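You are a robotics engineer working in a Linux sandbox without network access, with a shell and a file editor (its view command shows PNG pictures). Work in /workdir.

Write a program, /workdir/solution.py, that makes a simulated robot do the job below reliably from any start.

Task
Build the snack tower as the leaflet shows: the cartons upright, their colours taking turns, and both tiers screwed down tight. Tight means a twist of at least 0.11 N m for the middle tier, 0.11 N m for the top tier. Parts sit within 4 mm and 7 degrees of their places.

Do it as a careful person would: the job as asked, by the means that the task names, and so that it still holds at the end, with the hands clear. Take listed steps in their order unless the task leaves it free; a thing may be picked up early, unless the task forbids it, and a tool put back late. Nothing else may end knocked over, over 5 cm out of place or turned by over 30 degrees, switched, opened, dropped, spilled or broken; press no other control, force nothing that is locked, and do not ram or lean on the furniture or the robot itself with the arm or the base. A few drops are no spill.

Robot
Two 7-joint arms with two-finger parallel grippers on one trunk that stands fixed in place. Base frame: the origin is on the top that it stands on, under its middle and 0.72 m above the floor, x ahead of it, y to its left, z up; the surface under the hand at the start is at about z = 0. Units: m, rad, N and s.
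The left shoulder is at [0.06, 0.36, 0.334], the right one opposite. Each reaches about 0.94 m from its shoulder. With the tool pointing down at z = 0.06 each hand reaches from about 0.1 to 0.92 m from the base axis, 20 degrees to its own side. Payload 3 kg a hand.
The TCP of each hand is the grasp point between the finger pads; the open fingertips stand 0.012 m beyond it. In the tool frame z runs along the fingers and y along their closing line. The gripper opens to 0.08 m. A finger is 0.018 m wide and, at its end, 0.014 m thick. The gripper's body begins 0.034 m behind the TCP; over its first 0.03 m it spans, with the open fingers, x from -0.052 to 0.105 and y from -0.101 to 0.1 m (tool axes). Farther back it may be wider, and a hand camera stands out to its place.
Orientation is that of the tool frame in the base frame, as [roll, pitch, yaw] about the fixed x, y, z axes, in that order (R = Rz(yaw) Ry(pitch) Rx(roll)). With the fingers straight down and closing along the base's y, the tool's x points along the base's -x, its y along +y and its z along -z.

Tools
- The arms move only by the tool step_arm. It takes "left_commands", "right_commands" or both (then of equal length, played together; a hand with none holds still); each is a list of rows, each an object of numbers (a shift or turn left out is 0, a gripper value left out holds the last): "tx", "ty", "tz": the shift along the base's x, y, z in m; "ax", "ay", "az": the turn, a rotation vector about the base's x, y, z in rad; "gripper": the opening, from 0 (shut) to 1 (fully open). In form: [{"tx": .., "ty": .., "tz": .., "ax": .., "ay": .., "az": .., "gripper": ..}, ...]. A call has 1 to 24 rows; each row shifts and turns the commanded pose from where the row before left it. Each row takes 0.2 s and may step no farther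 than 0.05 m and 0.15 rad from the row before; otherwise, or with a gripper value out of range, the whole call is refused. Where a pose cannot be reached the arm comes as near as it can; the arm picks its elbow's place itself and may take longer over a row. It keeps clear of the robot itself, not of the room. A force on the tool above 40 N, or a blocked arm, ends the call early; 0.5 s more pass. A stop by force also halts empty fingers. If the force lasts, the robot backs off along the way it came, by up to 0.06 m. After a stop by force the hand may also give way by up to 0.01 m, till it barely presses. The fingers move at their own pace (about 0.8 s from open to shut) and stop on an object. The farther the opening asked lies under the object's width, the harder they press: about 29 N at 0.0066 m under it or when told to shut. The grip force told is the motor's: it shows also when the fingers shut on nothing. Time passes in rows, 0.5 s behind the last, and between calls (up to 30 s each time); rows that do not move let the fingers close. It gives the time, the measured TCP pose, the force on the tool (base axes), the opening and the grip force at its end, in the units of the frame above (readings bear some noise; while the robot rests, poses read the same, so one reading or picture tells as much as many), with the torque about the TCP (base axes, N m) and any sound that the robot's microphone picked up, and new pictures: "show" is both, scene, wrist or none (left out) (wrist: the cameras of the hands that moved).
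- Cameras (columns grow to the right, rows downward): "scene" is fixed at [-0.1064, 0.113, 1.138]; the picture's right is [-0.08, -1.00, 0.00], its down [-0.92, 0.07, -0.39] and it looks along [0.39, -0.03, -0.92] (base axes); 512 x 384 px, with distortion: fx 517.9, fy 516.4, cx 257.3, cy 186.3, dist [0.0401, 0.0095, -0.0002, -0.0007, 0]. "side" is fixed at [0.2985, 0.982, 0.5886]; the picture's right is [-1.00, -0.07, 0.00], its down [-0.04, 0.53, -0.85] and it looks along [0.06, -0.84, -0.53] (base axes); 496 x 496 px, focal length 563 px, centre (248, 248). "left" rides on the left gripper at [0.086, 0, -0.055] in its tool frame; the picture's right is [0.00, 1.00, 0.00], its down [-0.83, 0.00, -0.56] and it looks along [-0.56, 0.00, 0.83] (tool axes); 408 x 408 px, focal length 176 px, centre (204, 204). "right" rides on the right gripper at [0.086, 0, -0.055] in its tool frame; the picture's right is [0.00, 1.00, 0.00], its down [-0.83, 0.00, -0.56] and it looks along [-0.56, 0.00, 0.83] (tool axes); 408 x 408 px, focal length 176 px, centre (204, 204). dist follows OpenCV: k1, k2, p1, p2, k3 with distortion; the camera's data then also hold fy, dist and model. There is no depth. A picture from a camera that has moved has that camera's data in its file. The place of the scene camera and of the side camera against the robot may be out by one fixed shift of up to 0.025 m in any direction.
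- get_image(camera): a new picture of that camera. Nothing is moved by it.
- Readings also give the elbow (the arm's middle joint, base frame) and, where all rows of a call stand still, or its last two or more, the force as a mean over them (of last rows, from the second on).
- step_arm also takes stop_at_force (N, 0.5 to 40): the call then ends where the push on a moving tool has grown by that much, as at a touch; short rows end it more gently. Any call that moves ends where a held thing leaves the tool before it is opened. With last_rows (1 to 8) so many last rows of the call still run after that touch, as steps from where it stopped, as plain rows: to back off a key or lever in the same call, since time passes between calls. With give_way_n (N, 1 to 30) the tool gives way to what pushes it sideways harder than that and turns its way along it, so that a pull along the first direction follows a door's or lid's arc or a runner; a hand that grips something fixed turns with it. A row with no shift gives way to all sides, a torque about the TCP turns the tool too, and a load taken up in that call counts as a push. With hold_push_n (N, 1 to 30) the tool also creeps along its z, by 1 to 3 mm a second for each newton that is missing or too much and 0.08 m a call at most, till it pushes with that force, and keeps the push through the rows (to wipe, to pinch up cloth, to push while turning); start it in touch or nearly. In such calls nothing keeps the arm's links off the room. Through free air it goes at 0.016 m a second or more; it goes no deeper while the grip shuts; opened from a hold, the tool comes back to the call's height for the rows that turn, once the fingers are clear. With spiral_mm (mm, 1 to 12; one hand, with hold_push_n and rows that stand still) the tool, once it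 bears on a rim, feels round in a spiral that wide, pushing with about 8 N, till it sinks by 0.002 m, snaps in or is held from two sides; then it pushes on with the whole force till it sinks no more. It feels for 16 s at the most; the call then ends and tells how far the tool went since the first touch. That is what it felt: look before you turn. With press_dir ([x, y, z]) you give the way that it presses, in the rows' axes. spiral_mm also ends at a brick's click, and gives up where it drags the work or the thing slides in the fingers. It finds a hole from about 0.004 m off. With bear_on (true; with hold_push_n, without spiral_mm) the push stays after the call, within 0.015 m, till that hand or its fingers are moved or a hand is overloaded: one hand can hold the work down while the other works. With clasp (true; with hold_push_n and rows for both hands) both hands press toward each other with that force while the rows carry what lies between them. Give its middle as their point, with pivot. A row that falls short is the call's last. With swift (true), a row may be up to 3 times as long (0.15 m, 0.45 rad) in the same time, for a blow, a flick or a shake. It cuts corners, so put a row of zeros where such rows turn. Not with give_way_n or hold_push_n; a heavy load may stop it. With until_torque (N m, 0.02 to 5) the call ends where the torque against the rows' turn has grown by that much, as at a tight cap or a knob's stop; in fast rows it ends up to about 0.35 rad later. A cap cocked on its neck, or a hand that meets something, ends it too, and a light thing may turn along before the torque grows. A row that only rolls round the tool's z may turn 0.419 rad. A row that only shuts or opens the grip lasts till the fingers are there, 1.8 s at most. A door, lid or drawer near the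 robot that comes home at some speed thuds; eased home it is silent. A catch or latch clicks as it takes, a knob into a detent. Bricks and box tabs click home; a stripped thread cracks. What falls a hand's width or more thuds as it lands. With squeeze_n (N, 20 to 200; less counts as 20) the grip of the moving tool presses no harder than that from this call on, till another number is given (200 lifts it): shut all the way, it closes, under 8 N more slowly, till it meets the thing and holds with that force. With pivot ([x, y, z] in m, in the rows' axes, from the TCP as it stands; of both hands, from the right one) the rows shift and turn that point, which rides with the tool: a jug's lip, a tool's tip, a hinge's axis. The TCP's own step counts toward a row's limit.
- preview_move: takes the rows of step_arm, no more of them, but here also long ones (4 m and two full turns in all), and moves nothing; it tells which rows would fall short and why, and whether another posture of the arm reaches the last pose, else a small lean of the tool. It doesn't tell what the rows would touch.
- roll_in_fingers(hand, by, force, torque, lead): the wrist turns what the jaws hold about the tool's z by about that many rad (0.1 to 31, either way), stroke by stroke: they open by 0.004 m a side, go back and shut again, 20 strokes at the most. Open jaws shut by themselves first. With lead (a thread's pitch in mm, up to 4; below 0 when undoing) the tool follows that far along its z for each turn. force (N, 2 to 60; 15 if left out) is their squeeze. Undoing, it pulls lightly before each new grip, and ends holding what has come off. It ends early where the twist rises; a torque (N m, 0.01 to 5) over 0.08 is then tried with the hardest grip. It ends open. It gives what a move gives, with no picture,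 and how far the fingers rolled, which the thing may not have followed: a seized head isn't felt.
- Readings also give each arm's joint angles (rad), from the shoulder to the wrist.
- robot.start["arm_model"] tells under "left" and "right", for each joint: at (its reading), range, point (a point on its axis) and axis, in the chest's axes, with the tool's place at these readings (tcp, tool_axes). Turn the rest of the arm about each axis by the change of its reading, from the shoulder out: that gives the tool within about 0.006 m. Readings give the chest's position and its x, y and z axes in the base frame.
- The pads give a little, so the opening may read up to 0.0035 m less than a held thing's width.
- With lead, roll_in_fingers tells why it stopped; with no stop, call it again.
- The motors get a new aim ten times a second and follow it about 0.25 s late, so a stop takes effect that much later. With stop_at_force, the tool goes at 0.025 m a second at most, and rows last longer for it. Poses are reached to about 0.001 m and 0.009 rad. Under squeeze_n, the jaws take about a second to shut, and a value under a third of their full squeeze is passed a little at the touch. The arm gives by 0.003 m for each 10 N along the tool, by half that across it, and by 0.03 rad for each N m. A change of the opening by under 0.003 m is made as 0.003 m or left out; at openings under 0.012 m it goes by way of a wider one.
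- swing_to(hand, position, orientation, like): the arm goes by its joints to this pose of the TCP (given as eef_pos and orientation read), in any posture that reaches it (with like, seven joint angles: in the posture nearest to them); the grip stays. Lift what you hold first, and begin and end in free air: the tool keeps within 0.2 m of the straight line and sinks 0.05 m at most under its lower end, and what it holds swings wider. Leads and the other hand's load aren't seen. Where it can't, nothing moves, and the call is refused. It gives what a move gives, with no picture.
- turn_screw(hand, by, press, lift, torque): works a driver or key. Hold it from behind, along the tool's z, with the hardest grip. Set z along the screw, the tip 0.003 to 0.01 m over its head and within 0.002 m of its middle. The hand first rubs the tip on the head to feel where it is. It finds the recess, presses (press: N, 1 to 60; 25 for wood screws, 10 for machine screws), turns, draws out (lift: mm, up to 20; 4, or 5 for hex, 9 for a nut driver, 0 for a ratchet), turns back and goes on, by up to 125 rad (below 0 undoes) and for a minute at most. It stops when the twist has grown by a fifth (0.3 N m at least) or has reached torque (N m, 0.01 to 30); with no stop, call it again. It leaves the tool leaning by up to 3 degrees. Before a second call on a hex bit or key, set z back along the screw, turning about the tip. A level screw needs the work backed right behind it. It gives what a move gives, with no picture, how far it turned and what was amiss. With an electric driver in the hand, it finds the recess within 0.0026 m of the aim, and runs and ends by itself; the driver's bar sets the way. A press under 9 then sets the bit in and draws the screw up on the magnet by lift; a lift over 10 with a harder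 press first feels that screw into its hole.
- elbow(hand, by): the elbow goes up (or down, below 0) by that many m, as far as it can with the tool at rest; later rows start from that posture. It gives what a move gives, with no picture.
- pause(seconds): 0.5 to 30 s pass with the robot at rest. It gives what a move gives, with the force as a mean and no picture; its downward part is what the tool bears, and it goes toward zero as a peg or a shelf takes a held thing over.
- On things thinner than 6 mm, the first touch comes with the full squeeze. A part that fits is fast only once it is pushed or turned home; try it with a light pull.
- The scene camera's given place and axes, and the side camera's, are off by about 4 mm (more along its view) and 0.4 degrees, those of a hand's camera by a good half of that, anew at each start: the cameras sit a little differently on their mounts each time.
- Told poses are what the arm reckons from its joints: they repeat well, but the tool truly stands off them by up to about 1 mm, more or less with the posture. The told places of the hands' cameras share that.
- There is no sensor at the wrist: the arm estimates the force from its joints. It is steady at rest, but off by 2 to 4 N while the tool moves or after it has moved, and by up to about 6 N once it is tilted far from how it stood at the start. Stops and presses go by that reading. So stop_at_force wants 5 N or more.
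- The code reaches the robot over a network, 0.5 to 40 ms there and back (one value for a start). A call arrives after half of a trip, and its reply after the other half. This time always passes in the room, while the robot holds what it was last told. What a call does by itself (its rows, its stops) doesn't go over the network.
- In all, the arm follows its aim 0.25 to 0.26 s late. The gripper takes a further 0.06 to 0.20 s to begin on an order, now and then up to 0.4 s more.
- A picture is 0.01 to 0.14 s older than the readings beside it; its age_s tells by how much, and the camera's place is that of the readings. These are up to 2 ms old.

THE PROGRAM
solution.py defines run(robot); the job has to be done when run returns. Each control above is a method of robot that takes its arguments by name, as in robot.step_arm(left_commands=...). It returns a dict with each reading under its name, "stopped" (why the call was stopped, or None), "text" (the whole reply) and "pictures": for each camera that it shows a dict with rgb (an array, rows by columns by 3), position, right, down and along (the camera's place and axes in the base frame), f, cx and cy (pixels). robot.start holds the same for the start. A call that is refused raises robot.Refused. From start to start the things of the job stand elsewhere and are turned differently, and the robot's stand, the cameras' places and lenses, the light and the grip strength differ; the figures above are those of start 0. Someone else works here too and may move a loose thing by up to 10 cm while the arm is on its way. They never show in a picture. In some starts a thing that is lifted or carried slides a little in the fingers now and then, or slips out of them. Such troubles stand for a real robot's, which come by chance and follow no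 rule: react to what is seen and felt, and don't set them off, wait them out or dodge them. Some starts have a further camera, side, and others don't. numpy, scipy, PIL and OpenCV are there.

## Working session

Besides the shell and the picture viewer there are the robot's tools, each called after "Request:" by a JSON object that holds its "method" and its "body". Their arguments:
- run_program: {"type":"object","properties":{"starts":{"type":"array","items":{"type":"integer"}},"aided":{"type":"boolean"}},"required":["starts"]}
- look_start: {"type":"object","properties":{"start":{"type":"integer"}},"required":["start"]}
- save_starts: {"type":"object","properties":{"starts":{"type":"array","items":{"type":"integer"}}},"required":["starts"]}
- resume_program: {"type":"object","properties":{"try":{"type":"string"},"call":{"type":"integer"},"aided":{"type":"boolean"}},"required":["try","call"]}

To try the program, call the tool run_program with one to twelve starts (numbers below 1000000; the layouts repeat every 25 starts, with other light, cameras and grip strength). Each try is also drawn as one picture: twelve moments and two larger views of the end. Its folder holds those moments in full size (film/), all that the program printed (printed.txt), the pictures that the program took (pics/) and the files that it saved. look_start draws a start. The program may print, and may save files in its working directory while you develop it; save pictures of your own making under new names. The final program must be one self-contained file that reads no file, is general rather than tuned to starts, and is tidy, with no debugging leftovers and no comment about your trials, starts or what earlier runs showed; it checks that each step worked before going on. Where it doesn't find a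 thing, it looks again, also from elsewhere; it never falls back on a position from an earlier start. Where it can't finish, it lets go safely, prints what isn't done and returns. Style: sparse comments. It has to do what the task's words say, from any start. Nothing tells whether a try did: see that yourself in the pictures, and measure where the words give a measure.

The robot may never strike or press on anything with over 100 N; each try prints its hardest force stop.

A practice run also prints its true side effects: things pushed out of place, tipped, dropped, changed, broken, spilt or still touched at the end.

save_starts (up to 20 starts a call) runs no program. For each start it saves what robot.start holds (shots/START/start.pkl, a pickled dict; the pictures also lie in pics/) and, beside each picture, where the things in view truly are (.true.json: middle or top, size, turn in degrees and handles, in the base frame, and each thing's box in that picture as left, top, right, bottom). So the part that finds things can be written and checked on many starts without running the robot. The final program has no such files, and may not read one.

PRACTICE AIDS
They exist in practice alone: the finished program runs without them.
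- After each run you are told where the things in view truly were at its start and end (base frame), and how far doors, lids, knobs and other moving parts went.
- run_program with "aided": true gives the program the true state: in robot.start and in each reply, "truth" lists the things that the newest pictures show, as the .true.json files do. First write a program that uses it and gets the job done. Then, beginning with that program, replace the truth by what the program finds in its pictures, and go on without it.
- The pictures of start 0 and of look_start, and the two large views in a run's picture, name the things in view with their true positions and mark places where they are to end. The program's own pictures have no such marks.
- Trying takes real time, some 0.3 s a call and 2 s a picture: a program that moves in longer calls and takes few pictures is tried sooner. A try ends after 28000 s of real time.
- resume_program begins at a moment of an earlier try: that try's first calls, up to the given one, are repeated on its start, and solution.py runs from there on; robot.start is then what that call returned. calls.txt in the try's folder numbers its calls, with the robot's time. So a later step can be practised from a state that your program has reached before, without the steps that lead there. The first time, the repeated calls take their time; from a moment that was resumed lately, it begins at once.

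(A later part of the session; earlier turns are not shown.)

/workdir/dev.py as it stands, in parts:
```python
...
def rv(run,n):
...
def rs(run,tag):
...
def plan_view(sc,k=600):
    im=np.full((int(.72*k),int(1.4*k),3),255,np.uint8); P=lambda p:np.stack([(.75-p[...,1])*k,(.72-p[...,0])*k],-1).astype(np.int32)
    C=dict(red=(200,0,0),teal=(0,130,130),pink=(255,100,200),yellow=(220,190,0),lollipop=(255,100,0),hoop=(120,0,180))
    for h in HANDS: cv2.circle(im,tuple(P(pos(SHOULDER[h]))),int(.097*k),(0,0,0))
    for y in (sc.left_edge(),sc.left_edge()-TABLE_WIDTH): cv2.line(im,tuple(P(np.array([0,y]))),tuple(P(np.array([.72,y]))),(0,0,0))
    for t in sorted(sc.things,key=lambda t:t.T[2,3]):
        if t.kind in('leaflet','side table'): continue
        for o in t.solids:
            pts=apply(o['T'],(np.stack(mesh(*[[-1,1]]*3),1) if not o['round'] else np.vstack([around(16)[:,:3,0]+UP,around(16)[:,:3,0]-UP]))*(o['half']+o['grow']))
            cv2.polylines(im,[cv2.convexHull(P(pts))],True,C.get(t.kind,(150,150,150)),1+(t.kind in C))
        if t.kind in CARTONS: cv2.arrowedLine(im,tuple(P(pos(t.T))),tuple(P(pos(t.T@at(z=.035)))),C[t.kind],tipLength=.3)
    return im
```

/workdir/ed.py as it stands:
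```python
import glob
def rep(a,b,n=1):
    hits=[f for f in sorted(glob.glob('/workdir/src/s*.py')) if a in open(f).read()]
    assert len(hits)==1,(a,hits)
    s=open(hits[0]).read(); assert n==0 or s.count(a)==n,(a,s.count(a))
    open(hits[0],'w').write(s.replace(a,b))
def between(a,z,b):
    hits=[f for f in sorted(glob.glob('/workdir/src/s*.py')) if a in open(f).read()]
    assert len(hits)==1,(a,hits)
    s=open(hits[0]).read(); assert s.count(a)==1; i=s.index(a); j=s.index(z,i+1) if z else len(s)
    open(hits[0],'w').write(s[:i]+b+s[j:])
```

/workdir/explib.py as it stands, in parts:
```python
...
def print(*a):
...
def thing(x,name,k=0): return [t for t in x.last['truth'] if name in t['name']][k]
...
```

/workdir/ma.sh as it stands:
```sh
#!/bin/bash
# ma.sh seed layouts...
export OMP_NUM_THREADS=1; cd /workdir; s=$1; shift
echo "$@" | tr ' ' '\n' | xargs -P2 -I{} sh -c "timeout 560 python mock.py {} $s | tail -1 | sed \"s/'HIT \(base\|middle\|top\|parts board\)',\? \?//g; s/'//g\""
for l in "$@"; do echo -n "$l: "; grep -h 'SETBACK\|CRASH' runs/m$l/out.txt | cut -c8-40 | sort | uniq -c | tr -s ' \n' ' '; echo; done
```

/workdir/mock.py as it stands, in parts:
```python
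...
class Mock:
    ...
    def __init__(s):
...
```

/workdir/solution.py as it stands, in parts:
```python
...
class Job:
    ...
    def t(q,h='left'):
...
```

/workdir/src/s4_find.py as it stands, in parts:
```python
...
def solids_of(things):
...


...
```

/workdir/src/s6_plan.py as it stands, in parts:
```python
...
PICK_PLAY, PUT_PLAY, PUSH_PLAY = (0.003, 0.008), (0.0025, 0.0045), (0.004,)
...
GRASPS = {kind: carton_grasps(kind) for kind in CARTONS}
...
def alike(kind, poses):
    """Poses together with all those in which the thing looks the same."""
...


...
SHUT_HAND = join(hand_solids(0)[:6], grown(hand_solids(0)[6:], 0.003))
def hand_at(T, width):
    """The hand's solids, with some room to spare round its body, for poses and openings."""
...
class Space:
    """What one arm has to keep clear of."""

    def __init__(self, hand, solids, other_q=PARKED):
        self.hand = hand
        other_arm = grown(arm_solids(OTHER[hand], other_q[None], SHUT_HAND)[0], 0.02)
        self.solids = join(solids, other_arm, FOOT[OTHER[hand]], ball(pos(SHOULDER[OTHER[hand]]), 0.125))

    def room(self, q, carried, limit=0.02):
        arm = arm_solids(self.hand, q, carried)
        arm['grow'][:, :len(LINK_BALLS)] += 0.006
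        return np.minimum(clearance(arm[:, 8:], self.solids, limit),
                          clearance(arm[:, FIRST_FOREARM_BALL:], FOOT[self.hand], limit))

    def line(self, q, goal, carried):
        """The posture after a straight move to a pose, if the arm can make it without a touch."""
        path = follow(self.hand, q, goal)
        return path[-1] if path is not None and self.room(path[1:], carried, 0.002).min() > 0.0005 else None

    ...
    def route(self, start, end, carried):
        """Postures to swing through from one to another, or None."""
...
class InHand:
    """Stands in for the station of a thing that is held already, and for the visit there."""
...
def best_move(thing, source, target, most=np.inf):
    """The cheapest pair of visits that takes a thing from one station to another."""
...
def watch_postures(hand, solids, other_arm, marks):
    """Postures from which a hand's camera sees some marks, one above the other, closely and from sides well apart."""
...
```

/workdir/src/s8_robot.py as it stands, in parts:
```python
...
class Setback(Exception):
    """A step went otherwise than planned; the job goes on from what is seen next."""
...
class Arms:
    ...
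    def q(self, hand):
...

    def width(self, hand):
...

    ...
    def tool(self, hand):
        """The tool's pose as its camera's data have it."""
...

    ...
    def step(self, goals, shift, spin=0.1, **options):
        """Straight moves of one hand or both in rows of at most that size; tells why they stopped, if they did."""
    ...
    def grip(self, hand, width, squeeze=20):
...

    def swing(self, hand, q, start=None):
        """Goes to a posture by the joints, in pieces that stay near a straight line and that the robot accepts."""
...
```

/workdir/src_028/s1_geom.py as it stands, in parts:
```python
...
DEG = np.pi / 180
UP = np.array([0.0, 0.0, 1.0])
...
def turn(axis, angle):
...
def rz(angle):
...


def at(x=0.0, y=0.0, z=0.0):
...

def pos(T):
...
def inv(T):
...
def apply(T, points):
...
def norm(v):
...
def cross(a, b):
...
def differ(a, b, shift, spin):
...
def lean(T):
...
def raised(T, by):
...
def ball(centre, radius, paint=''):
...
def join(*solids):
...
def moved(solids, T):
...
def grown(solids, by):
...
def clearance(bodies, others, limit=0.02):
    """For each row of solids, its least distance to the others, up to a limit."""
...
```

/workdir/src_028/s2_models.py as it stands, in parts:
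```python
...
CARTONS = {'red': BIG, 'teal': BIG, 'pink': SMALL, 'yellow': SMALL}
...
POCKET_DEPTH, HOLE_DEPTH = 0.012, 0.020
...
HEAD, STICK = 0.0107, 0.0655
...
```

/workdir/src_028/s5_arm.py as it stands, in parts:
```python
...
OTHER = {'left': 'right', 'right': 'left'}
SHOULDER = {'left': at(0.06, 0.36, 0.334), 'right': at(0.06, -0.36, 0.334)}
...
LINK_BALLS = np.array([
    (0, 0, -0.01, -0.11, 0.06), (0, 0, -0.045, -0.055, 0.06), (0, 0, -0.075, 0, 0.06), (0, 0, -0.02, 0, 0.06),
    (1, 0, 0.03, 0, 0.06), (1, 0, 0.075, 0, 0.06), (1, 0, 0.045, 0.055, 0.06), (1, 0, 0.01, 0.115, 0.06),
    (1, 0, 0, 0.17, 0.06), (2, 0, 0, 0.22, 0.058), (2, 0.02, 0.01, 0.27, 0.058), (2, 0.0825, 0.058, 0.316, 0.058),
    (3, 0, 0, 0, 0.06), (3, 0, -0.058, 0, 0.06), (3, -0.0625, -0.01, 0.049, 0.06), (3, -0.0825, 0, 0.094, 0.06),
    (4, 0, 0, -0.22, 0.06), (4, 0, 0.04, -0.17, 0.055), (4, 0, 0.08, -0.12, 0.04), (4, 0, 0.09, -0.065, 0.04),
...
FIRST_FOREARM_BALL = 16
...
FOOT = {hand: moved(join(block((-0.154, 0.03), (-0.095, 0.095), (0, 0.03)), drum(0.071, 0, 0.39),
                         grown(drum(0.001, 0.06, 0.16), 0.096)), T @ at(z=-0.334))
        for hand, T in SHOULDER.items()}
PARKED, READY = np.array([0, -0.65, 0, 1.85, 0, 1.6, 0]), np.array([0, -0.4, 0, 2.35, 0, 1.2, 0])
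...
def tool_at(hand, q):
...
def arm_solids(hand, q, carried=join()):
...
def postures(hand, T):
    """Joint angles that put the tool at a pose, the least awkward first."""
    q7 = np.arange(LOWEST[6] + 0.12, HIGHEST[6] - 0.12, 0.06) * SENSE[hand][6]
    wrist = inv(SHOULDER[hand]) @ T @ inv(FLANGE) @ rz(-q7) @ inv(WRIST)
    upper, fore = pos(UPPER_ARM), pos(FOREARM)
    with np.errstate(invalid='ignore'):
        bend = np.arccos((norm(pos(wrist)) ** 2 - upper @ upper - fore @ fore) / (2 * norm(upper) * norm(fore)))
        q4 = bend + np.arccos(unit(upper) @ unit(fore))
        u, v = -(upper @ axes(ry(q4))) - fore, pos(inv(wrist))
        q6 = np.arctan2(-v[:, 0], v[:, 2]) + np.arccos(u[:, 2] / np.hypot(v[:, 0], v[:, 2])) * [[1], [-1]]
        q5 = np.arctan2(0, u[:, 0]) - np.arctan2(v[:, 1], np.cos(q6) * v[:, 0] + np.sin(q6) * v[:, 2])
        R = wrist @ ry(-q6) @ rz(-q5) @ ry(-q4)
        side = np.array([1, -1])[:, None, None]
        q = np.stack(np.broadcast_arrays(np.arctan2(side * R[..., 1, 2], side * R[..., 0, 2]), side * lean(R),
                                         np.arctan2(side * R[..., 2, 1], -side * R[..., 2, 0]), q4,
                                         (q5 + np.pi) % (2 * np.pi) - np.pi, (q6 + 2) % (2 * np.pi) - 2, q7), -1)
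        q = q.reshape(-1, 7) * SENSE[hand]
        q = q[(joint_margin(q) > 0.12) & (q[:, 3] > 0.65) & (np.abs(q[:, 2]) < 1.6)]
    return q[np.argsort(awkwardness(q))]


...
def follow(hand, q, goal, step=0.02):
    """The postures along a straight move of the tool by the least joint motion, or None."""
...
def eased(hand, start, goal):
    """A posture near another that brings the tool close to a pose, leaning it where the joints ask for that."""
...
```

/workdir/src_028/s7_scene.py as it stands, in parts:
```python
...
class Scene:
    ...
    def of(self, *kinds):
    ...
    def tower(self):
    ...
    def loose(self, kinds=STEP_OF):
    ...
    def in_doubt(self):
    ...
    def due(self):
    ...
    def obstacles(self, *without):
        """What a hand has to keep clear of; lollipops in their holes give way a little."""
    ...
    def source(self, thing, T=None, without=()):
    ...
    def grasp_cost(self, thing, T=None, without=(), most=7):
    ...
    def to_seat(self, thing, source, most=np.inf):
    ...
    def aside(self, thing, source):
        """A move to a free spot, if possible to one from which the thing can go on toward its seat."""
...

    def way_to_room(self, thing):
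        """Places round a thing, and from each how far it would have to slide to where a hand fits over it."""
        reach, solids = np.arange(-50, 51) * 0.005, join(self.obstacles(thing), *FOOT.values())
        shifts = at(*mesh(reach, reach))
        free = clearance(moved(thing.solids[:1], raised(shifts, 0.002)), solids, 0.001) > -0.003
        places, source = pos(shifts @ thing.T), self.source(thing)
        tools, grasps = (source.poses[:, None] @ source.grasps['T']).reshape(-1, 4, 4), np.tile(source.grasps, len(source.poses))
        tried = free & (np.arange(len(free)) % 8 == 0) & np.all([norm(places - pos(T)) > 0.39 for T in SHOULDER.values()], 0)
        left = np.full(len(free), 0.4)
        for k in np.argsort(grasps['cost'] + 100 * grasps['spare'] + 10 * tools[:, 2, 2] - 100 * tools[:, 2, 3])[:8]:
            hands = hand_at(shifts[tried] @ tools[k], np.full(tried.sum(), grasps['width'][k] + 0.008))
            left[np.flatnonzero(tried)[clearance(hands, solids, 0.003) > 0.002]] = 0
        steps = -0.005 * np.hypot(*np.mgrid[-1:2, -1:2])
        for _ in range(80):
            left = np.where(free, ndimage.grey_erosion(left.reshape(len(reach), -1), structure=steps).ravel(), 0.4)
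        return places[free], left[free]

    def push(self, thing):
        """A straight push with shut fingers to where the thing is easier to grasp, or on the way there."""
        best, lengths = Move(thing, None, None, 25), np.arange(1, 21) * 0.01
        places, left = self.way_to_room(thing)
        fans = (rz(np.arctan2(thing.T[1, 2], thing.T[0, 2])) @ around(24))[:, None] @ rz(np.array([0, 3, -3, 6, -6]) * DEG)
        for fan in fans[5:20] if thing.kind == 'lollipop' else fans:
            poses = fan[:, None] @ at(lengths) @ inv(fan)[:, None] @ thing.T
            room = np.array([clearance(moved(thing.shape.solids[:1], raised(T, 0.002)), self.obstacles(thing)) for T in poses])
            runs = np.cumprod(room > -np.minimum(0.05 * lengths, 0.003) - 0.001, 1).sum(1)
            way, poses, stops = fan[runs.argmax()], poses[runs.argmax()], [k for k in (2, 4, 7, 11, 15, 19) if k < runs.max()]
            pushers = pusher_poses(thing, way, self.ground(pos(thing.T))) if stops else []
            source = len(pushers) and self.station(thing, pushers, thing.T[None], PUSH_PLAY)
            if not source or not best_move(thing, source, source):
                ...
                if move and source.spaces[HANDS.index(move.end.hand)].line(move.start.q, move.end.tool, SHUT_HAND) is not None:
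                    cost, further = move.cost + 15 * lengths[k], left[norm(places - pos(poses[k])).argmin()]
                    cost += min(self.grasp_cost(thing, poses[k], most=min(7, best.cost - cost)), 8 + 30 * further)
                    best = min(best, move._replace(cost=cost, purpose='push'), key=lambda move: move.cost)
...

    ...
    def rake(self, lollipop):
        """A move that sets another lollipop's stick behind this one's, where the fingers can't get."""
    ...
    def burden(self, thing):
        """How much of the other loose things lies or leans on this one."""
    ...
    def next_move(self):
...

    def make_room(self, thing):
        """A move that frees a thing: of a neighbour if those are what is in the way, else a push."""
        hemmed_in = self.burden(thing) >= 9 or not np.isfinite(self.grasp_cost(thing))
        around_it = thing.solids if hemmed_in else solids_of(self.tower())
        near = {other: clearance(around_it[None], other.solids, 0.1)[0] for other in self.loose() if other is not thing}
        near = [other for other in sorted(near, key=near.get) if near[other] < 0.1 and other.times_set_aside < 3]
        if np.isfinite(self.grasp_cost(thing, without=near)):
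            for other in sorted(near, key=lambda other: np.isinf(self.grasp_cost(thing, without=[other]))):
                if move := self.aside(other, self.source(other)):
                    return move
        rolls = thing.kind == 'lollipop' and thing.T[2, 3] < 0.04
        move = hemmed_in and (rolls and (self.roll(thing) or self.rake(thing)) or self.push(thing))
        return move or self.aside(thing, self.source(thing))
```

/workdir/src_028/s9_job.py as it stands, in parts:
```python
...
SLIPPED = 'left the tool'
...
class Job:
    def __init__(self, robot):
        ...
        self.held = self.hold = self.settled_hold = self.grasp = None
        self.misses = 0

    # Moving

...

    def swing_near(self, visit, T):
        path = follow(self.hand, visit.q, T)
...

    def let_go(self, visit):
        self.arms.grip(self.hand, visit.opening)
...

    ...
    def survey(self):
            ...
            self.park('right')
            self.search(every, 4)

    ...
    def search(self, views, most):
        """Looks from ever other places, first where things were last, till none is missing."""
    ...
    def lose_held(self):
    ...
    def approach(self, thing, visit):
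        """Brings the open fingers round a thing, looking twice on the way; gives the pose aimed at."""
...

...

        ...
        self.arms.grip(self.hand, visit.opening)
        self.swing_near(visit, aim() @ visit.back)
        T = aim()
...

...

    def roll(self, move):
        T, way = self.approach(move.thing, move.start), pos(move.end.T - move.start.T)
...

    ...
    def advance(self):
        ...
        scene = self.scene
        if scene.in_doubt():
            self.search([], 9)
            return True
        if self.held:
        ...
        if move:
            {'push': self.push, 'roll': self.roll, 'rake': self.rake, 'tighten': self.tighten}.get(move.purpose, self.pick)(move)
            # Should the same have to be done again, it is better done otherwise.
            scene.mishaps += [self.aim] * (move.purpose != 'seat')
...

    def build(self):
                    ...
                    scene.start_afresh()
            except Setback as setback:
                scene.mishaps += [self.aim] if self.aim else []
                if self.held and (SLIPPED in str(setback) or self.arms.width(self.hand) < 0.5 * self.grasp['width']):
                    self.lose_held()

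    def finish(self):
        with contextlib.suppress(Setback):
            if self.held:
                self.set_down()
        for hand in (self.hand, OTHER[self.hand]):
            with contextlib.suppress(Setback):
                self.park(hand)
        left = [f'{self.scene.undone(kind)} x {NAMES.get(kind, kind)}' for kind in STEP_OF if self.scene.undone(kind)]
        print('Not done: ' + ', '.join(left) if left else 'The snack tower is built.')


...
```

```bash
cd /workdir && export OMP_NUM_THREADS=1 && grep -n "^SOLID\|^def solid\|^def box\|^def block\|^def clearance" -A3 src/s1_geom.py | head -40; sed -n 1,113p mock.py | cut -c1-210
```

```text
125:SOLID = np.dtype([('T', float, (4, 4)), ('half', float, 3), ('round', bool), ('grow', float), ('paint', 'U6')])
126-
127-
128:def box(T, size, paint=''):
129-    T = T.reshape(-1, 4, 4)
130-    s = np.zeros(len(T), SOLID)
131-    s['T'], s['half'], s['paint'] = T, np.array(size) / 2, paint
--
135:def block(x, y, z, paint=''):
136-    return box(at(np.mean(x), np.mean(y), np.mean(z)), (np.ptp(x), np.ptp(y), np.ptp(z)), paint)
137-
138-
--
194:def clearance(bodies, others, limit=0.02):
195-    """For each row of solids, its least distance to the others, up to a limit."""
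196-    out = np.full(len(bodies), float(limit))
197-    flat = bodies.ravel()
"""mock.py layout [trouble seed]: kinematic stand-in for the simulator; log in runs/m<layout>/out.txt"""
import glob, sys, os, pickle, time
S=int(sys.argv[1]); SEED=int(sys.argv[2]) if len(sys.argv)>2 else 0
d=f'/workdir/runs/m{S}'; os.system(f'rm -rf {d}; mkdir -p {d}'); os.chdir(d)
exec(''.join(open(f).read() for f in sorted(glob.glob('/workdir/src/s[0-9]*.py')))+open('/workdir/hooks.py').read()+'_LIMIT=500\n')
RGB=dict(red=(160,45,45),teal=(30,120,115),pink=(205,105,160),yellow=(205,170,40),purple=(105,55,150),orange=(200,75,35),brown=(55,42,35),beige=(165,158,145),white=(215,215,215),wood=(165,125,85),paper=(205,203
class Mock:
    class Refused(Exception): pass
    def __init__(s):
        s.w=Scene(); s.w.things=[Thing(k,T) for k,T in pickle.load(open(f'/workdir/worlds/{S}.pkl','rb'))]
        st=pickle.load(open(f'/workdir/shots/{S}/start.pkl','rb')); s.q={h:np.array(st[h+'_joint angles']) for h in HANDS}; s.wd={h:.08 for h in HANDS}
        s.held=None; s.t=0; s.rng=np.random.default_rng(SEED); s.notes=[]; s.start=s.reply(); s.moves=1
        for t in s.w.things: t.turned=0
    def note(s,m):
        _log('MOCK',m)
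        if m not in s.notes: s.notes.append(m)
    def reply(s,stopped=None):
        s.t+=1; r=dict(time_s=s.t,stopped=stopped,text='',truth=[dict(name=t.kind,centre=_centre(t),tilt=round(lean(t.T)/DEG)) for t in s.w.things])
        for h in HANDS:
            T=tool_at(h,s.q[h]); r.update({h+'_eef_pos':pos(T).tolist(),h+'_orientation':Rotation.from_matrix(axes(T)).as_euler('xyz').tolist(),h+'_ft_force':[0,0,0],h+'_torque':[0,0,s.tq if hasattr(s,'tq') els
        return r
    def get_image(s,camera):
        T=tool_at(camera,s.q[camera]); C=T@MOUNT; eye=pos(C); v,u=np.mgrid[:408,:408]; D=np.stack([(u-203.5)/176,(v-203.5)/176,0*u+1.],-1)@axes(C).T
        Z=np.where(D[...,2]<0,-(eye[2]+.0005)/np.minimum(D[...,2],-1e-6),9.); im=np.zeros((408,408,3))+RGB['table']; im[Z>1.2]=(170,172,168)
        for kind,sol in [(t.kind,t.solids) for t in s.w.things]+[('hand',moved(hand_solids(s.wd[camera])[:7],T))]:
            for k in range(len(sol)):
                o=sol[k]; c=apply(inv(C)@o['T'],np.stack(mesh(*[[-1,1]]*3),1)*(o['half']+o['grow']))
                if c[:,2].max()<.005: continue
                px=c[:,:2]/np.maximum(c[:,2:],.002)*176+204; a=np.clip(px.min(0)-1,0,408).astype(int); b=np.clip(px.max(0)+2,0,408).astype(int); sl=slice(a[1],b[1]),slice(a[0],b[0]); d=D[sl].reshape(-1,3)
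                if not len(d): continue
                en,lv=[x[:,0] for x in ray_spans(eye,d,sol[k:k+1])]; hit=(en<lv)&(en>0)&(en<Z[sl].ravel()+.003*(o['half'][2]<.0002 and o['round']))
                p=apply(inv(o['T']),eye+d[hit]*en[hit,None]); n=np.eye(3)[(np.abs(p)-o['half']).argmax(1)]*np.sign(p) if o['half'].any() else unit(p)
                if o['round']: n=np.where((np.abs(p[:,2])>o['half'][2]-1e-6)[:,None],UP*np.sign(p[:,2:]),unit(p*(1,1,0)))
                col=np.zeros((len(p),3))+RGB['gold' if kind=='base' and k<2 else o['paint'] or {'lollipop':'orange','hand':'white'}.get(kind,'beige')]
                if kind in CARTONS: col[(np.abs(n[:,1])>.5)&(np.hypot(p[:,0],p[:,2]+.185*CARTONS[kind][2])<.3*CARTONS[kind][0])]=(215,205,185)
                m=hit.reshape(Z[sl].shape); Z[sl][m]=en[hit]; im[sl][m]=col*(.75+.25*n@axes(o['T']).T@(.3,.2,.93))[:,None]
        im=cv2.GaussianBlur(im,None,.8)+s.rng.normal(0,1.5,im.shape)
        return dict(pictures={camera:dict(rgb=im.clip(0,255).astype(np.uint8),position=eye,right=C[:3,0],down=C[:3,1],along=C[:3,2],f=176,cx=204,cy=204)})
    def goto(s,h,q,pushing=False):
        was=tool_at(h,s.q[h]); s.q[h]=q; T=tool_at(h,q)
        if s.held and s.hh==h: s.held.T=T@s.hold
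        A=join(arm_solids(h,q[None],hand_solids(s.wd[h]))[0][8:],*([s.held.solids] if s.held and not s.held.seated and not pushing else []))
        for t in s.w.things:
            if s.held and t is not s.held and t.kind==s.held.kind=='lollipop' and not t.seated and pushing and clearance(s.held.solids[None],t.solids)[0]<.002: t.T=at(*pos(T-was)*(1,1,0))@t.T
            if t is not s.held and (c:=clearance(A[None],t.solids,.001)[0])<0:
                if pushing and s.wd[h]==0 and t in s.w.loose():
                    if t.kind=='lollipop' and pushing!=10:
                        if pushing==20: e=at(*pos(t.T@at(z=-STICK))); t.T=e@rz(cross(t.T[:3,2],pos(T-was))[2]/2/STICK)@inv(e)@t.T; t.T[2,3]=s.w.ground(pos(t.T))+HEAD
                    else: t.T=at(*pos(T-was)*(1,1,0))@t.T
                elif c<-.0025: s.note(f'HIT {t.kind}')
    def drop(s):
        t,s.held=s.held,None; step=STEP_OF[t.kind]
        if t.seated: return
        for seat in (s.w.carrier(t.kind).T@step.seats):
            e=inv(seat)@t.T
            if norm(pos(e)[:2])<.004 and -.004<e[2,3]<step.release+.004: t.seated=True; t.T=raised(seat@rz(heading(e)),.0045*(t.kind in TIERS)); return
        if t.kind=='lollipop': t.T=at(*pos(t.T))@rz(np.arctan2(t.T[1,2],t.T[0,2]))@ry(82*DEG)
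        low=t.solids[:1]; gap=low['T'][0,2,3]-extent(low,UP[None,None])[0,0]-s.w.ground(pos(t.T)[None])[0]
        if gap>.02:
            s.note('FELL '+t.kind)
            for r in np.arange(0,.2,.002):
                p=pos(t.T)*(1,1,0)+rz(s.rng.uniform(0,7))[:3,0]*r; T=at(*p)@at(z=s.w.ground(p[None])[0])@rz(s.rng.uniform(0,7))
                T=T@at(z=CARTONS[t.kind][1]/2)@rx(np.pi/2) if t.kind in CARTONS else T@at(z=HEAD)@ry(82*DEG) if t.kind=='lollipop' else T
                if clearance(moved(t.shape.solids,raised(T,.003))[None],s.w.solids(t))[0]>.001: break
            t.T=T
        else: t.T=raised(t.T,-gap)
    def trouble(s,h):
        if not SEED: return
        if s.held and not s.held.seated and s.rng.random()<.04:
            s.hold=at(s.rng.normal(0,.002),0,s.rng.uniform(0,.004))@ry(s.rng.normal(0,.12)*(1,.4)[s.held.kind not in CARTONS])@s.hold; s.held.T=tool_at(h,s.q[h])@s.hold; s.note('slid '+s.held.kind)
        if s.held and not s.held.seated and s.rng.random()<.025: s.note('slip '+s.held.kind); s.drop(); s.wd[h]=0; return 'the held thing left the tool'
        if s.moves and s.rng.random()<.015:
            t=min(s.w.loose()+s.w.of('base'),key=lambda t:norm(pos(t.T-tool_at(h,s.q[h])))+9*(t is s.held)); grp=s.w.tower() if t.kind=='base' else [t]
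            for _ in range(50):
                M=at(*pos(t.T)+rz(s.rng.uniform(0,7))[:3,0]*s.rng.uniform(.03,.1))@rz(s.rng.normal(0,.2))@at(*-pos(t.T))
                if s.w.ground(pos(M@t.T)[None])==s.w.ground(pos(t.T)[None]) and clearance(moved(solids_of(grp),raised(M,.004))[None],join(s.w.solids(*grp),moved(hand_solids(.08),tool_at(h,s.q[h]))))[0]>.003:
                    for g in grp: g.T=M@g.T
                    s.moves-=1; s.note('moved '+t.kind); break
    def swing_to(s,hand,position,orientation,like):
        for q in np.linspace(s.q[hand],like,8)[1:]: s.goto(hand,q)
        return s.reply(s.trouble(hand))
    def pause(s,seconds): return s.reply()
    def step_arm(s,left_commands=(),right_commands=(),until_torque=None,swift=False,stop_at_force=None,**k):
        s.tq=0
        for h,rows in (('left',left_commands),('right',right_commands)):
            if len(rows)>24: raise s.Refused('too many rows')
            for r in rows:
                w=np.array([r.get(n,0) for n in ('tx','ty','tz','ax','ay','az')],float); T=tool_at(h,s.q[h])
                if norm(w[:3])>.05*(1+2*swift) or norm(w[3:])>(.45 if swift else .419 if not w[:5].any() else .15): raise s.Refused('row too long')
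                if s.held and s.held.kind in TIERS and until_torque:
                    s.held.seated=True
                    if s.held.turned>18.8 and w[5]<0: s.tq=.5; return s.reply('stopped in row 1: the torque')
                    s.held.turned-=w[5]; w[2]=w[5]*.0015/6.283
                q=s.q[h]
                for aim in [nudged(T,w*f) for f in (.25,.5,.75,1,1,1)]: J,e=jacobian(h,q,aim); q=q+J@np.linalg.solve(J.T@J+1e-6*np.eye(6),e)
                if joint_margin(q)<0: s.note('LIMIT'); return s.reply()
                s.goto(h,q,stop_at_force)
                if 'gripper' in r:
                    if r['gripper']>0.07:
                        if s.held and s.hh==h: s.drop()
                        s.wd[h]=r['gripper']*.08
                    elif not s.held:
                        jaw=moved(block((-.007,.007),(-s.wd[h]/2,s.wd[h]/2),(-.002,.012)),T); s.wd[h]=0
                        for t in s.w.of(*STEP_OF):
                            if clearance(jaw[None],t.solids)[0]<0:
                                t.seated&=t.kind in TIERS; s.held,s.hh,s.hold=t,h,inv(T)@t.T; s.wd[h]={'hoop':.005,'middle':.0298,'top':.039,'lollipop':.0197 if norm(pos(s.hold))<.02 else .003}.get(t.kind) or f
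                                if t.kind=='lollipop':
                                    d=float(np.clip(-pos(s.hold)@s.hold[:3,2],-1,0))*(s.wd[h]<.01); H=s.hold@at(z=d); z=H[:3,2]; s.hold=nudged(H,np.r_[0,0,0,unit(cross(z,z*(1,0,1)))*abs(np.arcsin(z[1]))])@at(z=
                                if t.kind!='hoop': s.hold[1,3]=0
        return s.reply()
camera_skew=lambda *a: np.eye(4)
R=Mock(); run(R); L=open('out.txt').read()
print(S,SEED,'left:',[t.kind for t in R.w.loose()],'turned',[round(t.turned) for t in R.w.of(*TIERS)],'calls',R.t,'setbacks',L.count('SETBACK'),'aside',L.count('PUT aside'),'push',L.count('MOVE push'),R.notes,f
```

```bash
cd /workdir && export OMP_NUM_THREADS=1 && python - <<'E'
from ed import *
between("    def __init__(self, hand, solids, other_q=PARKED):","    def line(self",'''    def __init__(self, hand, solids, other_q=PARKED):
        self.hand = hand
        other_arm = grown(arm_solids(OTHER[hand], other_q[None], SHUT_HAND)[0], 0.02)
        self.solids = join(solids, other_arm, FOOT[OTHER[hand]], ball(pos(SHOULDER[OTHER[hand]]), 0.125))
        # The robot keeps a margin round its feet, which doesn't hold for a load.
        self.bare = join(solids, other_arm, *[foot[:2] for foot in FOOT.values()])

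    def room(self, q, carried, limit=0.02):
        arm, load = np.split(arm_solids(self.hand, q, carried), [len(LINK_BALLS) + len(SHUT_HAND)], 1)
        arm['grow'][:, :len(LINK_BALLS)] += 0.006
        pairs = (arm[:, 8:], self.solids), (arm[:, FIRST_FOREARM_BALL:], FOOT[self.hand]), (load, self.bare)
        return np.min([clearance(moving, fixed, limit) for moving, fixed in pairs if moving.size], 0)

''')
rep('''    def way_to_room(self, thing):''','''    def turn(self, carton):
        """Fingers set askew round a carton, which turn it to suit the hand as they shut."""
        found, grasps = [], GRASPS[carton.kind]
        for T, angle in itertools.product(alike(carton.kind, carton.T), np.array([12, -12, 24, -24, 34, -34]) * DEG):
            tools = T @ grasps['T']
            about = at(*pos(tools).T) @ rz(angle) @ at(*-pos(tools).T)
            askew = grasps.copy()
            askew['T'], askew['spare'], askew['cost'] = inv(carton.T) @ about @ tools, 0.039 * abs(angle), grasps['cost'] + abs(angle)
            fingers = hand_at(askew['T'], askew['width'] + askew['spare'] + 2 * PUSH_PLAY[0])
            room = clearance(moved(carton.shape.solids, raised(inv(about) @ T, 0.002)), self.obstacles(carton))
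            found.append(askew[(np.abs(tools[:, 2, 1]) < 0.2) & (room > -0.003) & (clearance(fingers, carton.shape.solids) > 0.002)])
        station = self.station(carton, np.concatenate(found), carton.T[None], PUSH_PLAY)
        move = best_move(carton, station, station, 9) if len(station.grasps) else None
        return move and move._replace(purpose='turn')

    def way_to_room(self, thing):''')
between("    def make_room(self, thing):",None,'''    def make_room(self, thing):
        """A move that frees a thing: of a neighbour if those are what is in the way, else of the thing where it lies."""
        def clear_away(others):
            return next(filter(None, (self.aside(other, self.source(other)) for other in others)), None)

        hemmed_in = self.burden(thing) >= 9 or not np.isfinite(self.grasp_cost(thing))
        around_it = thing.solids if hemmed_in else solids_of(self.tower())
        gaps = {other: clearance(around_it[None], other.solids, 0.1)[0] for other in self.loose() if other is not thing}
        near, move = [other for other in sorted(gaps, key=gaps.get) if gaps[other] < 0.1 and other.times_set_aside < 3], None
        if np.isfinite(self.grasp_cost(thing, without=near)):
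            move = clear_away(sorted(near, key=lambda other: np.isinf(self.grasp_cost(thing, without=[other]))))
        if hemmed_in and thing.kind == 'lollipop' and thing.T[2, 3] < 0.04:
            move = move or self.roll(thing) or self.rake(thing)
        if hemmed_in:
            move = move or clear_away(other for other in near if gaps[other] < 0.02)
            move = move or thing.kind in CARTONS and self.turn(thing) or self.push(thing) or clear_away(near)
        return move or clear_away([thing])
''')
rep('''    def roll(self, move):''','''    def turn(self, move):
        self.approach(move.thing, move.start)
        self.arms.grip(self.hand, 0)
        move.thing.doubted, move.thing.views = True, []
        self.let_go(move.start)

    def roll(self, move):''')
rep('''            {'push': self.push, 'roll': self.roll, 'rake': self.rake, 'tighten': self.tighten}.get(move.purpose, self.pick)(move)
''','''            (self.pick if move.purpose in ('seat', 'aside') else getattr(self, move.purpose))(move)
''')
rep('''                    cost, further = move.cost + 15 * lengths[k], left[norm(places - pos(poses[k])).argmin()]
''','''                    cost = move.cost + 15 * lengths[k] + 60 * max(min(0.16, thing.T[0, 3]) - poses[k, 0, 3], 0)
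                    further = left[norm(places - pos(poses[k])).argmin()]
''')
s=open('mock.py').read()
s=s.replace("                                if t.kind!='hoop': s.hold[1,3]=0","""                                if t.kind in CARTONS:
                                    n=max([a*t.T[:3,i] for i in range(3) for a in(1,-1)],key=lambda n:n@T[:3,1]); s.hold=inv(T)@at(*pos(T))@rz(np.arcsin(cross(n,T[:3,1])[2]))@at(*-pos(T))@t.T; s.wd[h]=float(CARTONS[t.kind][np.abs(s.hold[1,:3]).argmax()])-.001
                                if t.kind!='hoop': s.hold[1,3]=0
                                t.T=T@s.hold""")
open('mock.py','w').write(s)
E
cat > t.py <<'E'
from why import *
def mv(m): return 'None' if not m else f"{m.purpose} {m.thing.kind}{pos(m.thing.T).round(3)} -> {pos(m.end.T).round(3)} lean {lean(m.end.T)/DEG:.0f} {m.end.hand} cost {m.cost:.1f} q{m.start.q.round(1)} op {m.start.opening:.3f}"
for run,tag,p in (('028_start54','end',None),('028_start59','end',(0.191,0.272)),('m11','end',None)):
    sc=rs(run,tag); t=sc.due()[0]; sc.mishaps=[]; t.doubted=False
    if p: t.T=min(rs(run,'f12').of('teal'),key=lambda x:norm(pos(x.T)[:2]-p)).T
    for k in range(3):
        t0=time.time(); m=sc.next_move(); print(run,mv(m),round(time.time()-t0))
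        if not m: break
        if m.thing is not t: sc.things.remove(m.thing)
        elif m.purpose=='turn':
            T=m.start.tool; n=max([a*t.T[:3,i] for i in range(3) for a in(1,-1)],key=lambda n:n@T[:3,1]); t.T=at(*pos(T))@rz(np.arcsin(cross(n,T[:3,1])[2]))@at(*-pos(T))@t.T
        else: break
E
python t.py
```

```text
028_start54 aside pink[0.242 0.518 0.036] -> [0.48  0.585 0.028] lean 0 left cost 0.7 q[-0.6  0.1  0.   2.9 -0.4  0.7 -0.1] op 0.033 1
028_start54 aside teal[0.186 0.42  0.011] -> [0.52  0.585 0.011] lean 90 left cost 7.6 q[-0.2  0.3  0.   2.9  2.7 -0.   0.2] op 0.054 0
028_start59 aside pink[0.208 0.235 0.018] -> [0.38  0.347 0.027] lean 90 left cost 5.2 q[ 0.6  0.2  0.1  2.8 -0.   0.8  0. ] op 0.072 1
028_start59 turn teal[0.191 0.272 0.011] -> [0.191 0.272 0.011] lean 89 right cost 2.0 q[ 0.6  1.3  1.   1.5 -1.   1.1 -1.6] op 0.072 1
028_start59 aside teal[0.185 0.284 0.011] -> [0.38  0.347 0.019] lean 90 right cost 5.2 q[ 0.6  1.3  1.   1.5 -1.   1.1 -1.6] op 0.064 0
m11 aside pink[0.214 0.237 0.024] -> [ 0.44  -0.271  0.036] lean 0 right cost 3.1 q[0.9 0.7 0.4 2.1 0.  0.1 1.4] op 0.054 1
m11 turn teal[0.187 0.265 0.011] -> [0.187 0.265 0.011] lean 90 right cost 1.4 q[ 0.7  1.   0.7  1.8 -0.6  0.7 -1.5] op 0.079 0
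m11 aside teal[0.187 0.266 0.011] -> [ 0.44  -0.271  0.019] lean 90 right cost 5.1 q[ 0.8  0.9  0.5  1.8 -0.7  0.7 -1.4] op 0.064 0
```

```bash
cd /workdir && export OMP_NUM_THREADS=1 && python - <<'E'
from ed import *
between("    def swing_near(self, visit, T):","    def let_go",'''    def descend(self, visit, T):
        """Goes down to a pose close to a visit's, slowly enough to stop at a touch."""
        arms, hand, above = self.arms, self.hand, self.arms.tool(self.hand)
        path = follow(hand, visit.q, T)
        q = eased(hand, visit.q, T) if path is None else path[-1]
        if follow(hand, arms.q(hand), T) is not None:
            if stopped := arms.step({hand: T}, 0.005, 0.05, stop_at_force=14):
                arms.step({hand: above}, 0.012)
                raise Setback(stopped)
        if np.abs(arms.q(hand) - q).max() > 0.25 or differ(arms.tool(hand), T, 0.003, 0.03):
            arms.swing(hand, q)

''')
rep("self.swing_near(","self.descend(",0)
between("            except Setback as setback:\n                scene.mishaps","    def finish(self)",'''            except Setback as setback:
                self.recover(setback)

    def recover(self, setback):
        scene, slipped = self.scene, SLIPPED in str(setback)
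        self.bumped = str(setback).startswith('stopped') and not slipped
        if self.aim:
            scene.mishaps += [self.aim] * (3 if self.bumped or isinstance(setback, Refusal) else 1)
        if self.held and (slipped or self.arms.width(self.hand) < 0.5 * self.grasp['width']):
            self.lose_held()
        if self.bumped:
            for thing in scene.loose():
                thing.doubted = thing is not self.held and norm(pos(thing.T - self.arms.tool(self.hand))[:2]) < 0.22

''')
rep('''        if scene.in_doubt():
            self.search([], 9)
''','''        if scene.in_doubt() or self.bumped:
            self.bumped = False
            self.search([], 9)
''')
rep('''        self.misses = 0

    # Moving''','''        self.misses, self.bumped = 0, False

    # Moving''')
rep("self.search(every, 4)","self.search(every, 9)")
rep("(np.abs(q[:, 2]) < 1.6)]","(np.abs(q[:, 2]) < np.where(q[:, 3] < 2.7, 1.6, 1.1))]")
E
grep -h "SETBACK stopped" runs/02*/out.txt | cut -c1-140 | sed 's/[0-9.]\+ N/N/' | sort | uniq -c | sort -rn | head; for l in 22 24 23; do echo "== $l"; grep -n "MOCK\|MOVE\|SETBACK\| PUT" runs/m$l/out.txt | cut -c1-150 | grep -m1 -B5 -A9 "HIT red\|HIT loll"; done
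```

```text
     72 SETBACK stopped (left hand): the force on the tool passed its limit at N (the readings are from after the stop); the commanded pose is no
      4 SETBACK stopped (left hand): the held thing left the tool; the commanded pose is now the measured one
      3 SETBACK stopped (right hand): the held thing left the tool; the commanded pose is now the measured one
      1 SETBACK stopped in row 3 (left hand): the held thing left the tool; the commanded pose is now the measured one
      1 SETBACK stopped (left hand): the arm was blocked (forearm on something outside); the commanded pose is now the measured one
== 22
25:MOVE seat teal[0.379 0.443 0.052] lean 0 -> [0.301 0.028 0.064] lean 0 left cost 0.1 w22 tilt 10/10 [0.3s] real 24
36: PUT seat teal[0.38  0.442 0.167] lean 1 -> [0.301 0.028 0.064] lean 0 left cost 0.0 w22 tilt 10 [0.0s]
37:MOCK HIT red
40:SETBACK things are not where they were
43: PUT seat teal[0.281 0.225 0.183] lean 20 -> [0.301 0.028 0.064] lean 0 left cost 0.1 w22 tilt 10 [0.0s]
46:MOCK HIT red
47:MOCK HIT red
48:MOCK HIT red
49:MOCK HIT red
52:MOCK HIT red
53:MOCK HIT red
55:MOCK HIT red
== 24
25:MOVE seat red[0.437 0.239 0.052] lean 0 -> [ 0.367 -0.033  0.064] lean 0 left cost 0.0 w22 tilt 0/0 [0.7s] real 41
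36: PUT seat red[0.437 0.237 0.168] lean 3 -> [ 0.367 -0.033  0.064] lean 0 left cost 0.0 w22 tilt 0 [0.0s]
37:MOCK HIT red
40:MOCK HIT red
41:MOCK HIT red
42:MOCK HIT red
43:MOCK HIT red
44:MOCK HIT red
45:MOCK HIT red
46:MOCK HIT red
49:MOCK HIT red
50:MOCK HIT red
== 23
1165:SETBACK no free way
1166: PUT aside lollipop[0.373 0.131 0.395] lean 0 -> [ 0.47  -0.191  0.022] lean 82 left cost 12.4 w21 tilt 20 [1.8s]
1167:SETBACK no free way
1168: PUT aside lollipop[0.373 0.131 0.395] lean 0 -> [ 0.56  -0.293  0.014] lean 82 left cost 12.4 w21 tilt 21 [1.7s]
1169:SETBACK no free way
1170:MOCK HIT lollipop
1171:MOCK HIT top
1172:MOCK HIT top
1173:MOCK HIT middle
1174:MOCK HIT top
1175:MOCK HIT middle
1176:MOCK HIT top
1177:MOCK HIT pink
1178:MOCK HIT yellow
1179:MOCK HIT middle
```

```bash
cd /workdir && export OMP_NUM_THREADS=1 && grep -n "MOCK\|MOVE\|SETBACK\| PUT" runs/m23/out.txt | cut -c1-150 | grep -m1 -B6 -A4 "no free way"; python - <<'E'
from dev import *
for s in (22,24): print([(pos(T).round(3),round(lean(T)/DEG)) for k,T in pickle.load(open(f'worlds/{s}.pkl','rb')) if k in('red','base')])
E
./ma.sh 0 22 24 11 23
```

```text
633:SETBACK things are not where they were
640: PUT seat lollipop[0.427 0.226 0.288] lean 100 -> [0.373 0.131 0.266] lean 0 left cost 3.4 w21 tilt 92 [0.0s]
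667:SETBACK it hangs otherwise than thought
668: PUT aside lollipop[0.372 0.132 0.339] lean 29 -> [ 0.397 -0.123  0.022] lean 82 left cost 3.5 w21 tilt 9 [0.3s]
682:MOVE seat lollipop[ 0.399 -0.124  0.019] lean 82 -> [0.373 0.131 0.266] lean 0 left cost 2.2 w21 tilt 10/72 [0.2s] real 133
693: PUT seat lollipop[ 0.399 -0.124  0.135] lean 82 -> [0.373 0.131 0.266] lean 0 left cost 1.7 w21 tilt 72 [0.0s]
695:SETBACK no free way
696: PUT seat lollipop[ 0.399 -0.124  0.135] lean 82 -> [0.373 0.131 0.266] lean 0 left cost 2.6 w21 tilt 72 [0.0s]
698:SETBACK no free way
699: PUT seat lollipop[ 0.399 -0.124  0.135] lean 82 -> [0.373 0.131 0.266] lean 0 left cost 3.4 w21 tilt 72 [0.0s]
701:SETBACK no free way
[(array([ 0.293,  0.088, -0.   ]), 0), (array([0.28 , 0.484, 0.053]), 0), (array([0.349, 0.064, 0.18 ]), 1), (array([0.209, 0.429, 0.053]), 0)]
[(array([0.355, 0.027, 0.   ]), 0), (array([0.437, 0.239, 0.052]), 0), (array([ 0.367, -0.035,  0.18 ]), 0), (array([0.428, 0.367, 0.052]), 0)]
24 0 left: [hoop, middle, top, red, pink, pink, yellow, yellow, lollipop, lollipop, lollipop] turned [0, 0] calls 178 setbacks 1 aside 0 push 0 [HIT red, ] 101s
22 0 left: [hoop, middle, top, red, pink, pink, yellow, yellow, lollipop, lollipop, lollipop] turned [0, 0] calls 219 setbacks 2 aside 0 push 0 [HIT red, ] 127s
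11 0 left: [] turned [19, 19] calls 542 setbacks 14 aside 5 push 0 [HIT pink, HIT lollipop, HIT holder] 90s
Still running in the background as job /tmp/bash_jobs.1000/12c1572c596d (pid 10561).
```

```bash
cd /workdir && export OMP_NUM_THREADS=1 && kill -- -$(cat /tmp/bash_jobs.1000/12c1572c596d/pid); grep -n "MOCK\|MOVE\|SETBACK\| PUT" runs/m23/out.txt | cut -c1-150 | grep -m1 -B14 -A2 "no free way"; grep -n -m1 -B6 "no free way" runs/m23/out.txt | cut -c1-150; grep -n "MOCK\|MOVE\|SETBACK" runs/m11/out.txt | cut -c1-130 | grep -B1 "HIT [plh][io]" | uniq -f1 | head -20
```

```text
553:MOVE seat lollipop[ 0.234 -0.316  0.018] lean 73 -> [0.354 0.117 0.266] lean 0 left cost 2.9 w21 tilt 10/65 [0.4s] real 66
567: PUT seat lollipop[ 0.234 -0.316  0.134] lean 73 -> [0.354 0.117 0.266] lean 0 left cost 0.9 w21 tilt 65 [0.0s]
593:SETBACK it hangs otherwise than thought
594: PUT seat lollipop[0.353 0.118 0.339] lean 30 -> [0.354 0.117 0.266] lean 0 left cost 1.3 w21 tilt 61 [0.0s]
625:MOCK HIT top
631:MOVE seat lollipop[ 0.242 -0.375  0.019] lean 83 -> [0.373 0.131 0.266] lean 0 left cost 4.5 w21 tilt 10/92 [0.4s] real 75
640:MOCK HIT holder
644: PUT seat lollipop[ 0.242 -0.375  0.135] lean 83 -> [0.373 0.131 0.266] lean 0 left cost 2.4 w21 tilt 92 [0.0s]
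650:SETBACK things are not where they were
657: PUT seat lollipop[0.427 0.226 0.288] lean 100 -> [0.373 0.131 0.266] lean 0 left cost 3.4 w21 tilt 92 [0.0s]
684:SETBACK it hangs otherwise than thought
685: PUT aside lollipop[0.372 0.133 0.338] lean 29 -> [ 0.397 -0.123  0.022] lean 82 left cost 3.5 w21 tilt 9 [0.4s]
699:MOVE seat lollipop[ 0.401 -0.125  0.019] lean 82 -> [0.373 0.131 0.266] lean 0 left cost 2.2 w21 tilt 10/72 [0.2s] real 82
710: PUT seat lollipop[ 0.401 -0.125  0.135] lean 82 -> [0.373 0.131 0.266] lean 0 left cost 1.7 w21 tilt 72 [0.0s]
712:SETBACK no free way
713: PUT seat lollipop[ 0.401 -0.125  0.135] lean 82 -> [0.373 0.131 0.266] lean 0 left cost 3.8 w21 tilt 72 [0.0s]
715:SETBACK no free way
706-   636 460 step l n1 g0.0 e(0.0 0.0 0.0|0.0 0.0 0.0) F[0, 0, 0] Tz 0 z24.4 w19.7 
707-   637 461 step l n3 by(0.0 0.0 26.0|0.0 0.0 0.0) e(-0.0 0.0 0.0|-0.0 -0.0 0.0) F[0, 0, 0] Tz 0 z50.4 w19.7 
708-   638 462 swin l dq 0.00 e(0.0 -0.0 0.0) q[ 0.7  0.5  0.2  1.9 -0.   0.9 -2.7] z140.3 w19.7 
709-  look v178 0.2s hold q0.90 (0.0 -0.0 0.0|-0.0 -0.0 0.0) err(-0.2 -0.3 -0.0) tilt 81.5/82;
710- PUT seat lollipop[ 0.401 -0.125  0.135] lean 82 -> [0.373 0.131 0.266] lean 0 left cost 1.7 w21 tilt 72 [0.0s]
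711-   640 463 swin l dq 0.00 e(0.0 0.0 -0.0) q[0.1 0.1 0.1 1.9 0.6 2.2 0.6] z396.7 w19.7 
712:SETBACK no free way
143:MOVE aside pink[0.214 0.237 0.024] lean 68 -> [ 0.44  -0.271  0.036] lean 0 right cost 3.1 w38 tilt 22/80 [0.7s] real 27
153:MOCK HIT pink
--
750:MOVE roll lollipop[ 0.294 -0.398  0.016] lean 87 -> [ 0.323 -0.392  0.012] lean 87 right cost 5.6 w0 tilt 33/33 [0.9s] real 80
760:MOCK HIT lollipop
772:MOVE seat lollipop[ 0.308 -0.395  0.019] lean 87 -> [ 0.328 -0.006  0.266] lean 0 right cost 4.0 w21 tilt 20/70 [0.2s] real 82
780:MOCK HIT holder
```

```bash
cd /workdir && export OMP_NUM_THREADS=1 && sed -n '591,593p;682,684p;712,722p' runs/m23/out.txt | cut -c1-250; grep -n "swin r" runs/m23/out.txt | awk -F: '$1>680 && $1<720' | cut -c1-120; cat > t.py <<'E'
from dev import *
sc=rs('m23',178); d=sc.d; st=rv('m23',178).state; ql=np.array([0.1,0.1,0.1,1.9,0.6,2.2,0.6]); qr=np.array(st['right_joint angles']); print(qr)
g=np.array([d['grasp']]); g['T'][0]=inv(d['hold'])
m=sc.to_seat(sc.held,InHand('left',g)); v=m.end; hole=pos(raised(v.T,HOLE_DEPTH-.007-STICK)); hand='left'
high = eased(hand, v.q, raised(v.tool, hole[2] + STICK + 0.074 - v.T[2, 3])); shown = raised(tool_at(hand, high), -0.012)
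arm = arm_solids(hand, np.array([v.q, high, v.laden_hover]), hand_at(np.eye(4), v.opening))
marks = np.vstack([hole + 0.002 * UP, apply(shown @ d['hold'], np.outer([-STICK, -0.035, -HEAD], UP))])
posts = watch_postures('right', sc.obstacles(sc.held), arm, marks); print(v.laden_hover)
sp=Space('right',sc.obstacles(sc.held),v.laden_hover); f=hand_at(np.eye(4),.08); a=qr
for p in posts:
    t0=time.time(); w=sp.route(a,p,f); print(p.round(2),pos(tool_at('right',p)),sp.room(p[None],f),w if w is None else len(w),time.time()-t0); a=p
E
python t.py
```

```text
  look v152 0.2s hold q0.87 (0.0 -0.0 0.0|0.0 -0.0 0.0) err(14.1 0.3 -3.7) tilt 0.7/30;
  stick [148, 149, 152, 147, 150, 151] d(-1.4 0.4 -1.2|-0.3 29.9 1.3) q2.45 tip(-34.1 -0.3 7.4) shifts ['(0.2 -0.1 0.2)', '(-0.5 0.0 0.2)', '(-0.1 0.4 0.3)'] err(-1.0 0.4 -1.2) tilt 29.6/30
SETBACK it hangs otherwise than thought
  look v171 0.2s hold q0.96 (0.0 -0.0 0.0|0.0 0.0 0.0) err(9.8 -9.9 -3.6) tilt 0.4/30;
  stick [167, 168, 171, 166, 169, 170] d(-1.5 1.7 -2.6|21.3 20.5 1.2) q2.49 tip(-24.1 24.8 5.7) shifts ['(-0.2 0.1 0.9)', '(0.0 0.1 0.5)', '(-0.0 0.3 0.5)'] err(-1.2 1.5 -2.7) tilt 29.1/30
SETBACK it hangs otherwise than thought
SETBACK no free way
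 PUT seat lollipop[ 0.401 -0.125  0.135] lean 82 -> [0.373 0.131 0.266] lean 0 left cost 3.8 w21 tilt 72 [0.0s]
   641 464 swin l dq 0.00 e(0.0 0.0 0.0) q[0.5 0.3 0.  1.7 0.3 2.4 0.3] z396.8 w19.7 
SETBACK no free way
 PUT seat lollipop[ 0.401 -0.125  0.135] lean 82 -> [0.373 0.131 0.266] lean 0 left cost 5.2 w21 tilt 72 [0.0s]
   642 465 swin l dq 0.00 e(0.0 0.0 0.0) q[ 0.1 -0.   0.1  2.1  0.8  2.   0.7] z396.7 w19.7 
SETBACK no free way
 PUT seat lollipop[ 0.401 -0.125  0.135] lean 82 -> [0.373 0.131 0.266] lean 0 left cost 6.8 w21 tilt 72 [0.0s]
   643 466 swin l dq 0.00 e(0.0 0.0 -0.0) q[0.4 0.2 0.  1.8 0.5 2.3 0.4] z396.8 w19.7 
SETBACK no free way
 PUT aside lollipop[ 0.401 -0.125  0.135] lean 82 -> [ 0.383 -0.123  0.022] lean 82 left cost 3.2 w21 tilt 10 [0.4s]
686:   617 447 swin r dq 0.00 e(0.0 0.0 0.0) q[ 0.  -0.6  0.   1.8  0.   1.6 -1.8] z686.0 w80.0 
[ 0.   -0.65  0.    1.85  0.    1.6  -1.8 ]
[0.143  0.1116 0.1487 1.9492 0.6202 2.1765 0.572 ]
[ 0.99 -0.26  0.14  2.65 -2.27  0.8  -2.87] [0.3373 0.0652 0.3242] [0.02] None 0.35513782501220703
[ 0.99 -0.37  0.15  2.73  0.81 -0.03 -0.71] [0.3259 0.0487 0.3512] [0.02] 2 0.12097811698913574
[0.23 0.37 0.23 2.43 1.69 1.62 1.15] [0.3736 0.0315 0.2257] [0.02] 2 0.06273436546325684
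```

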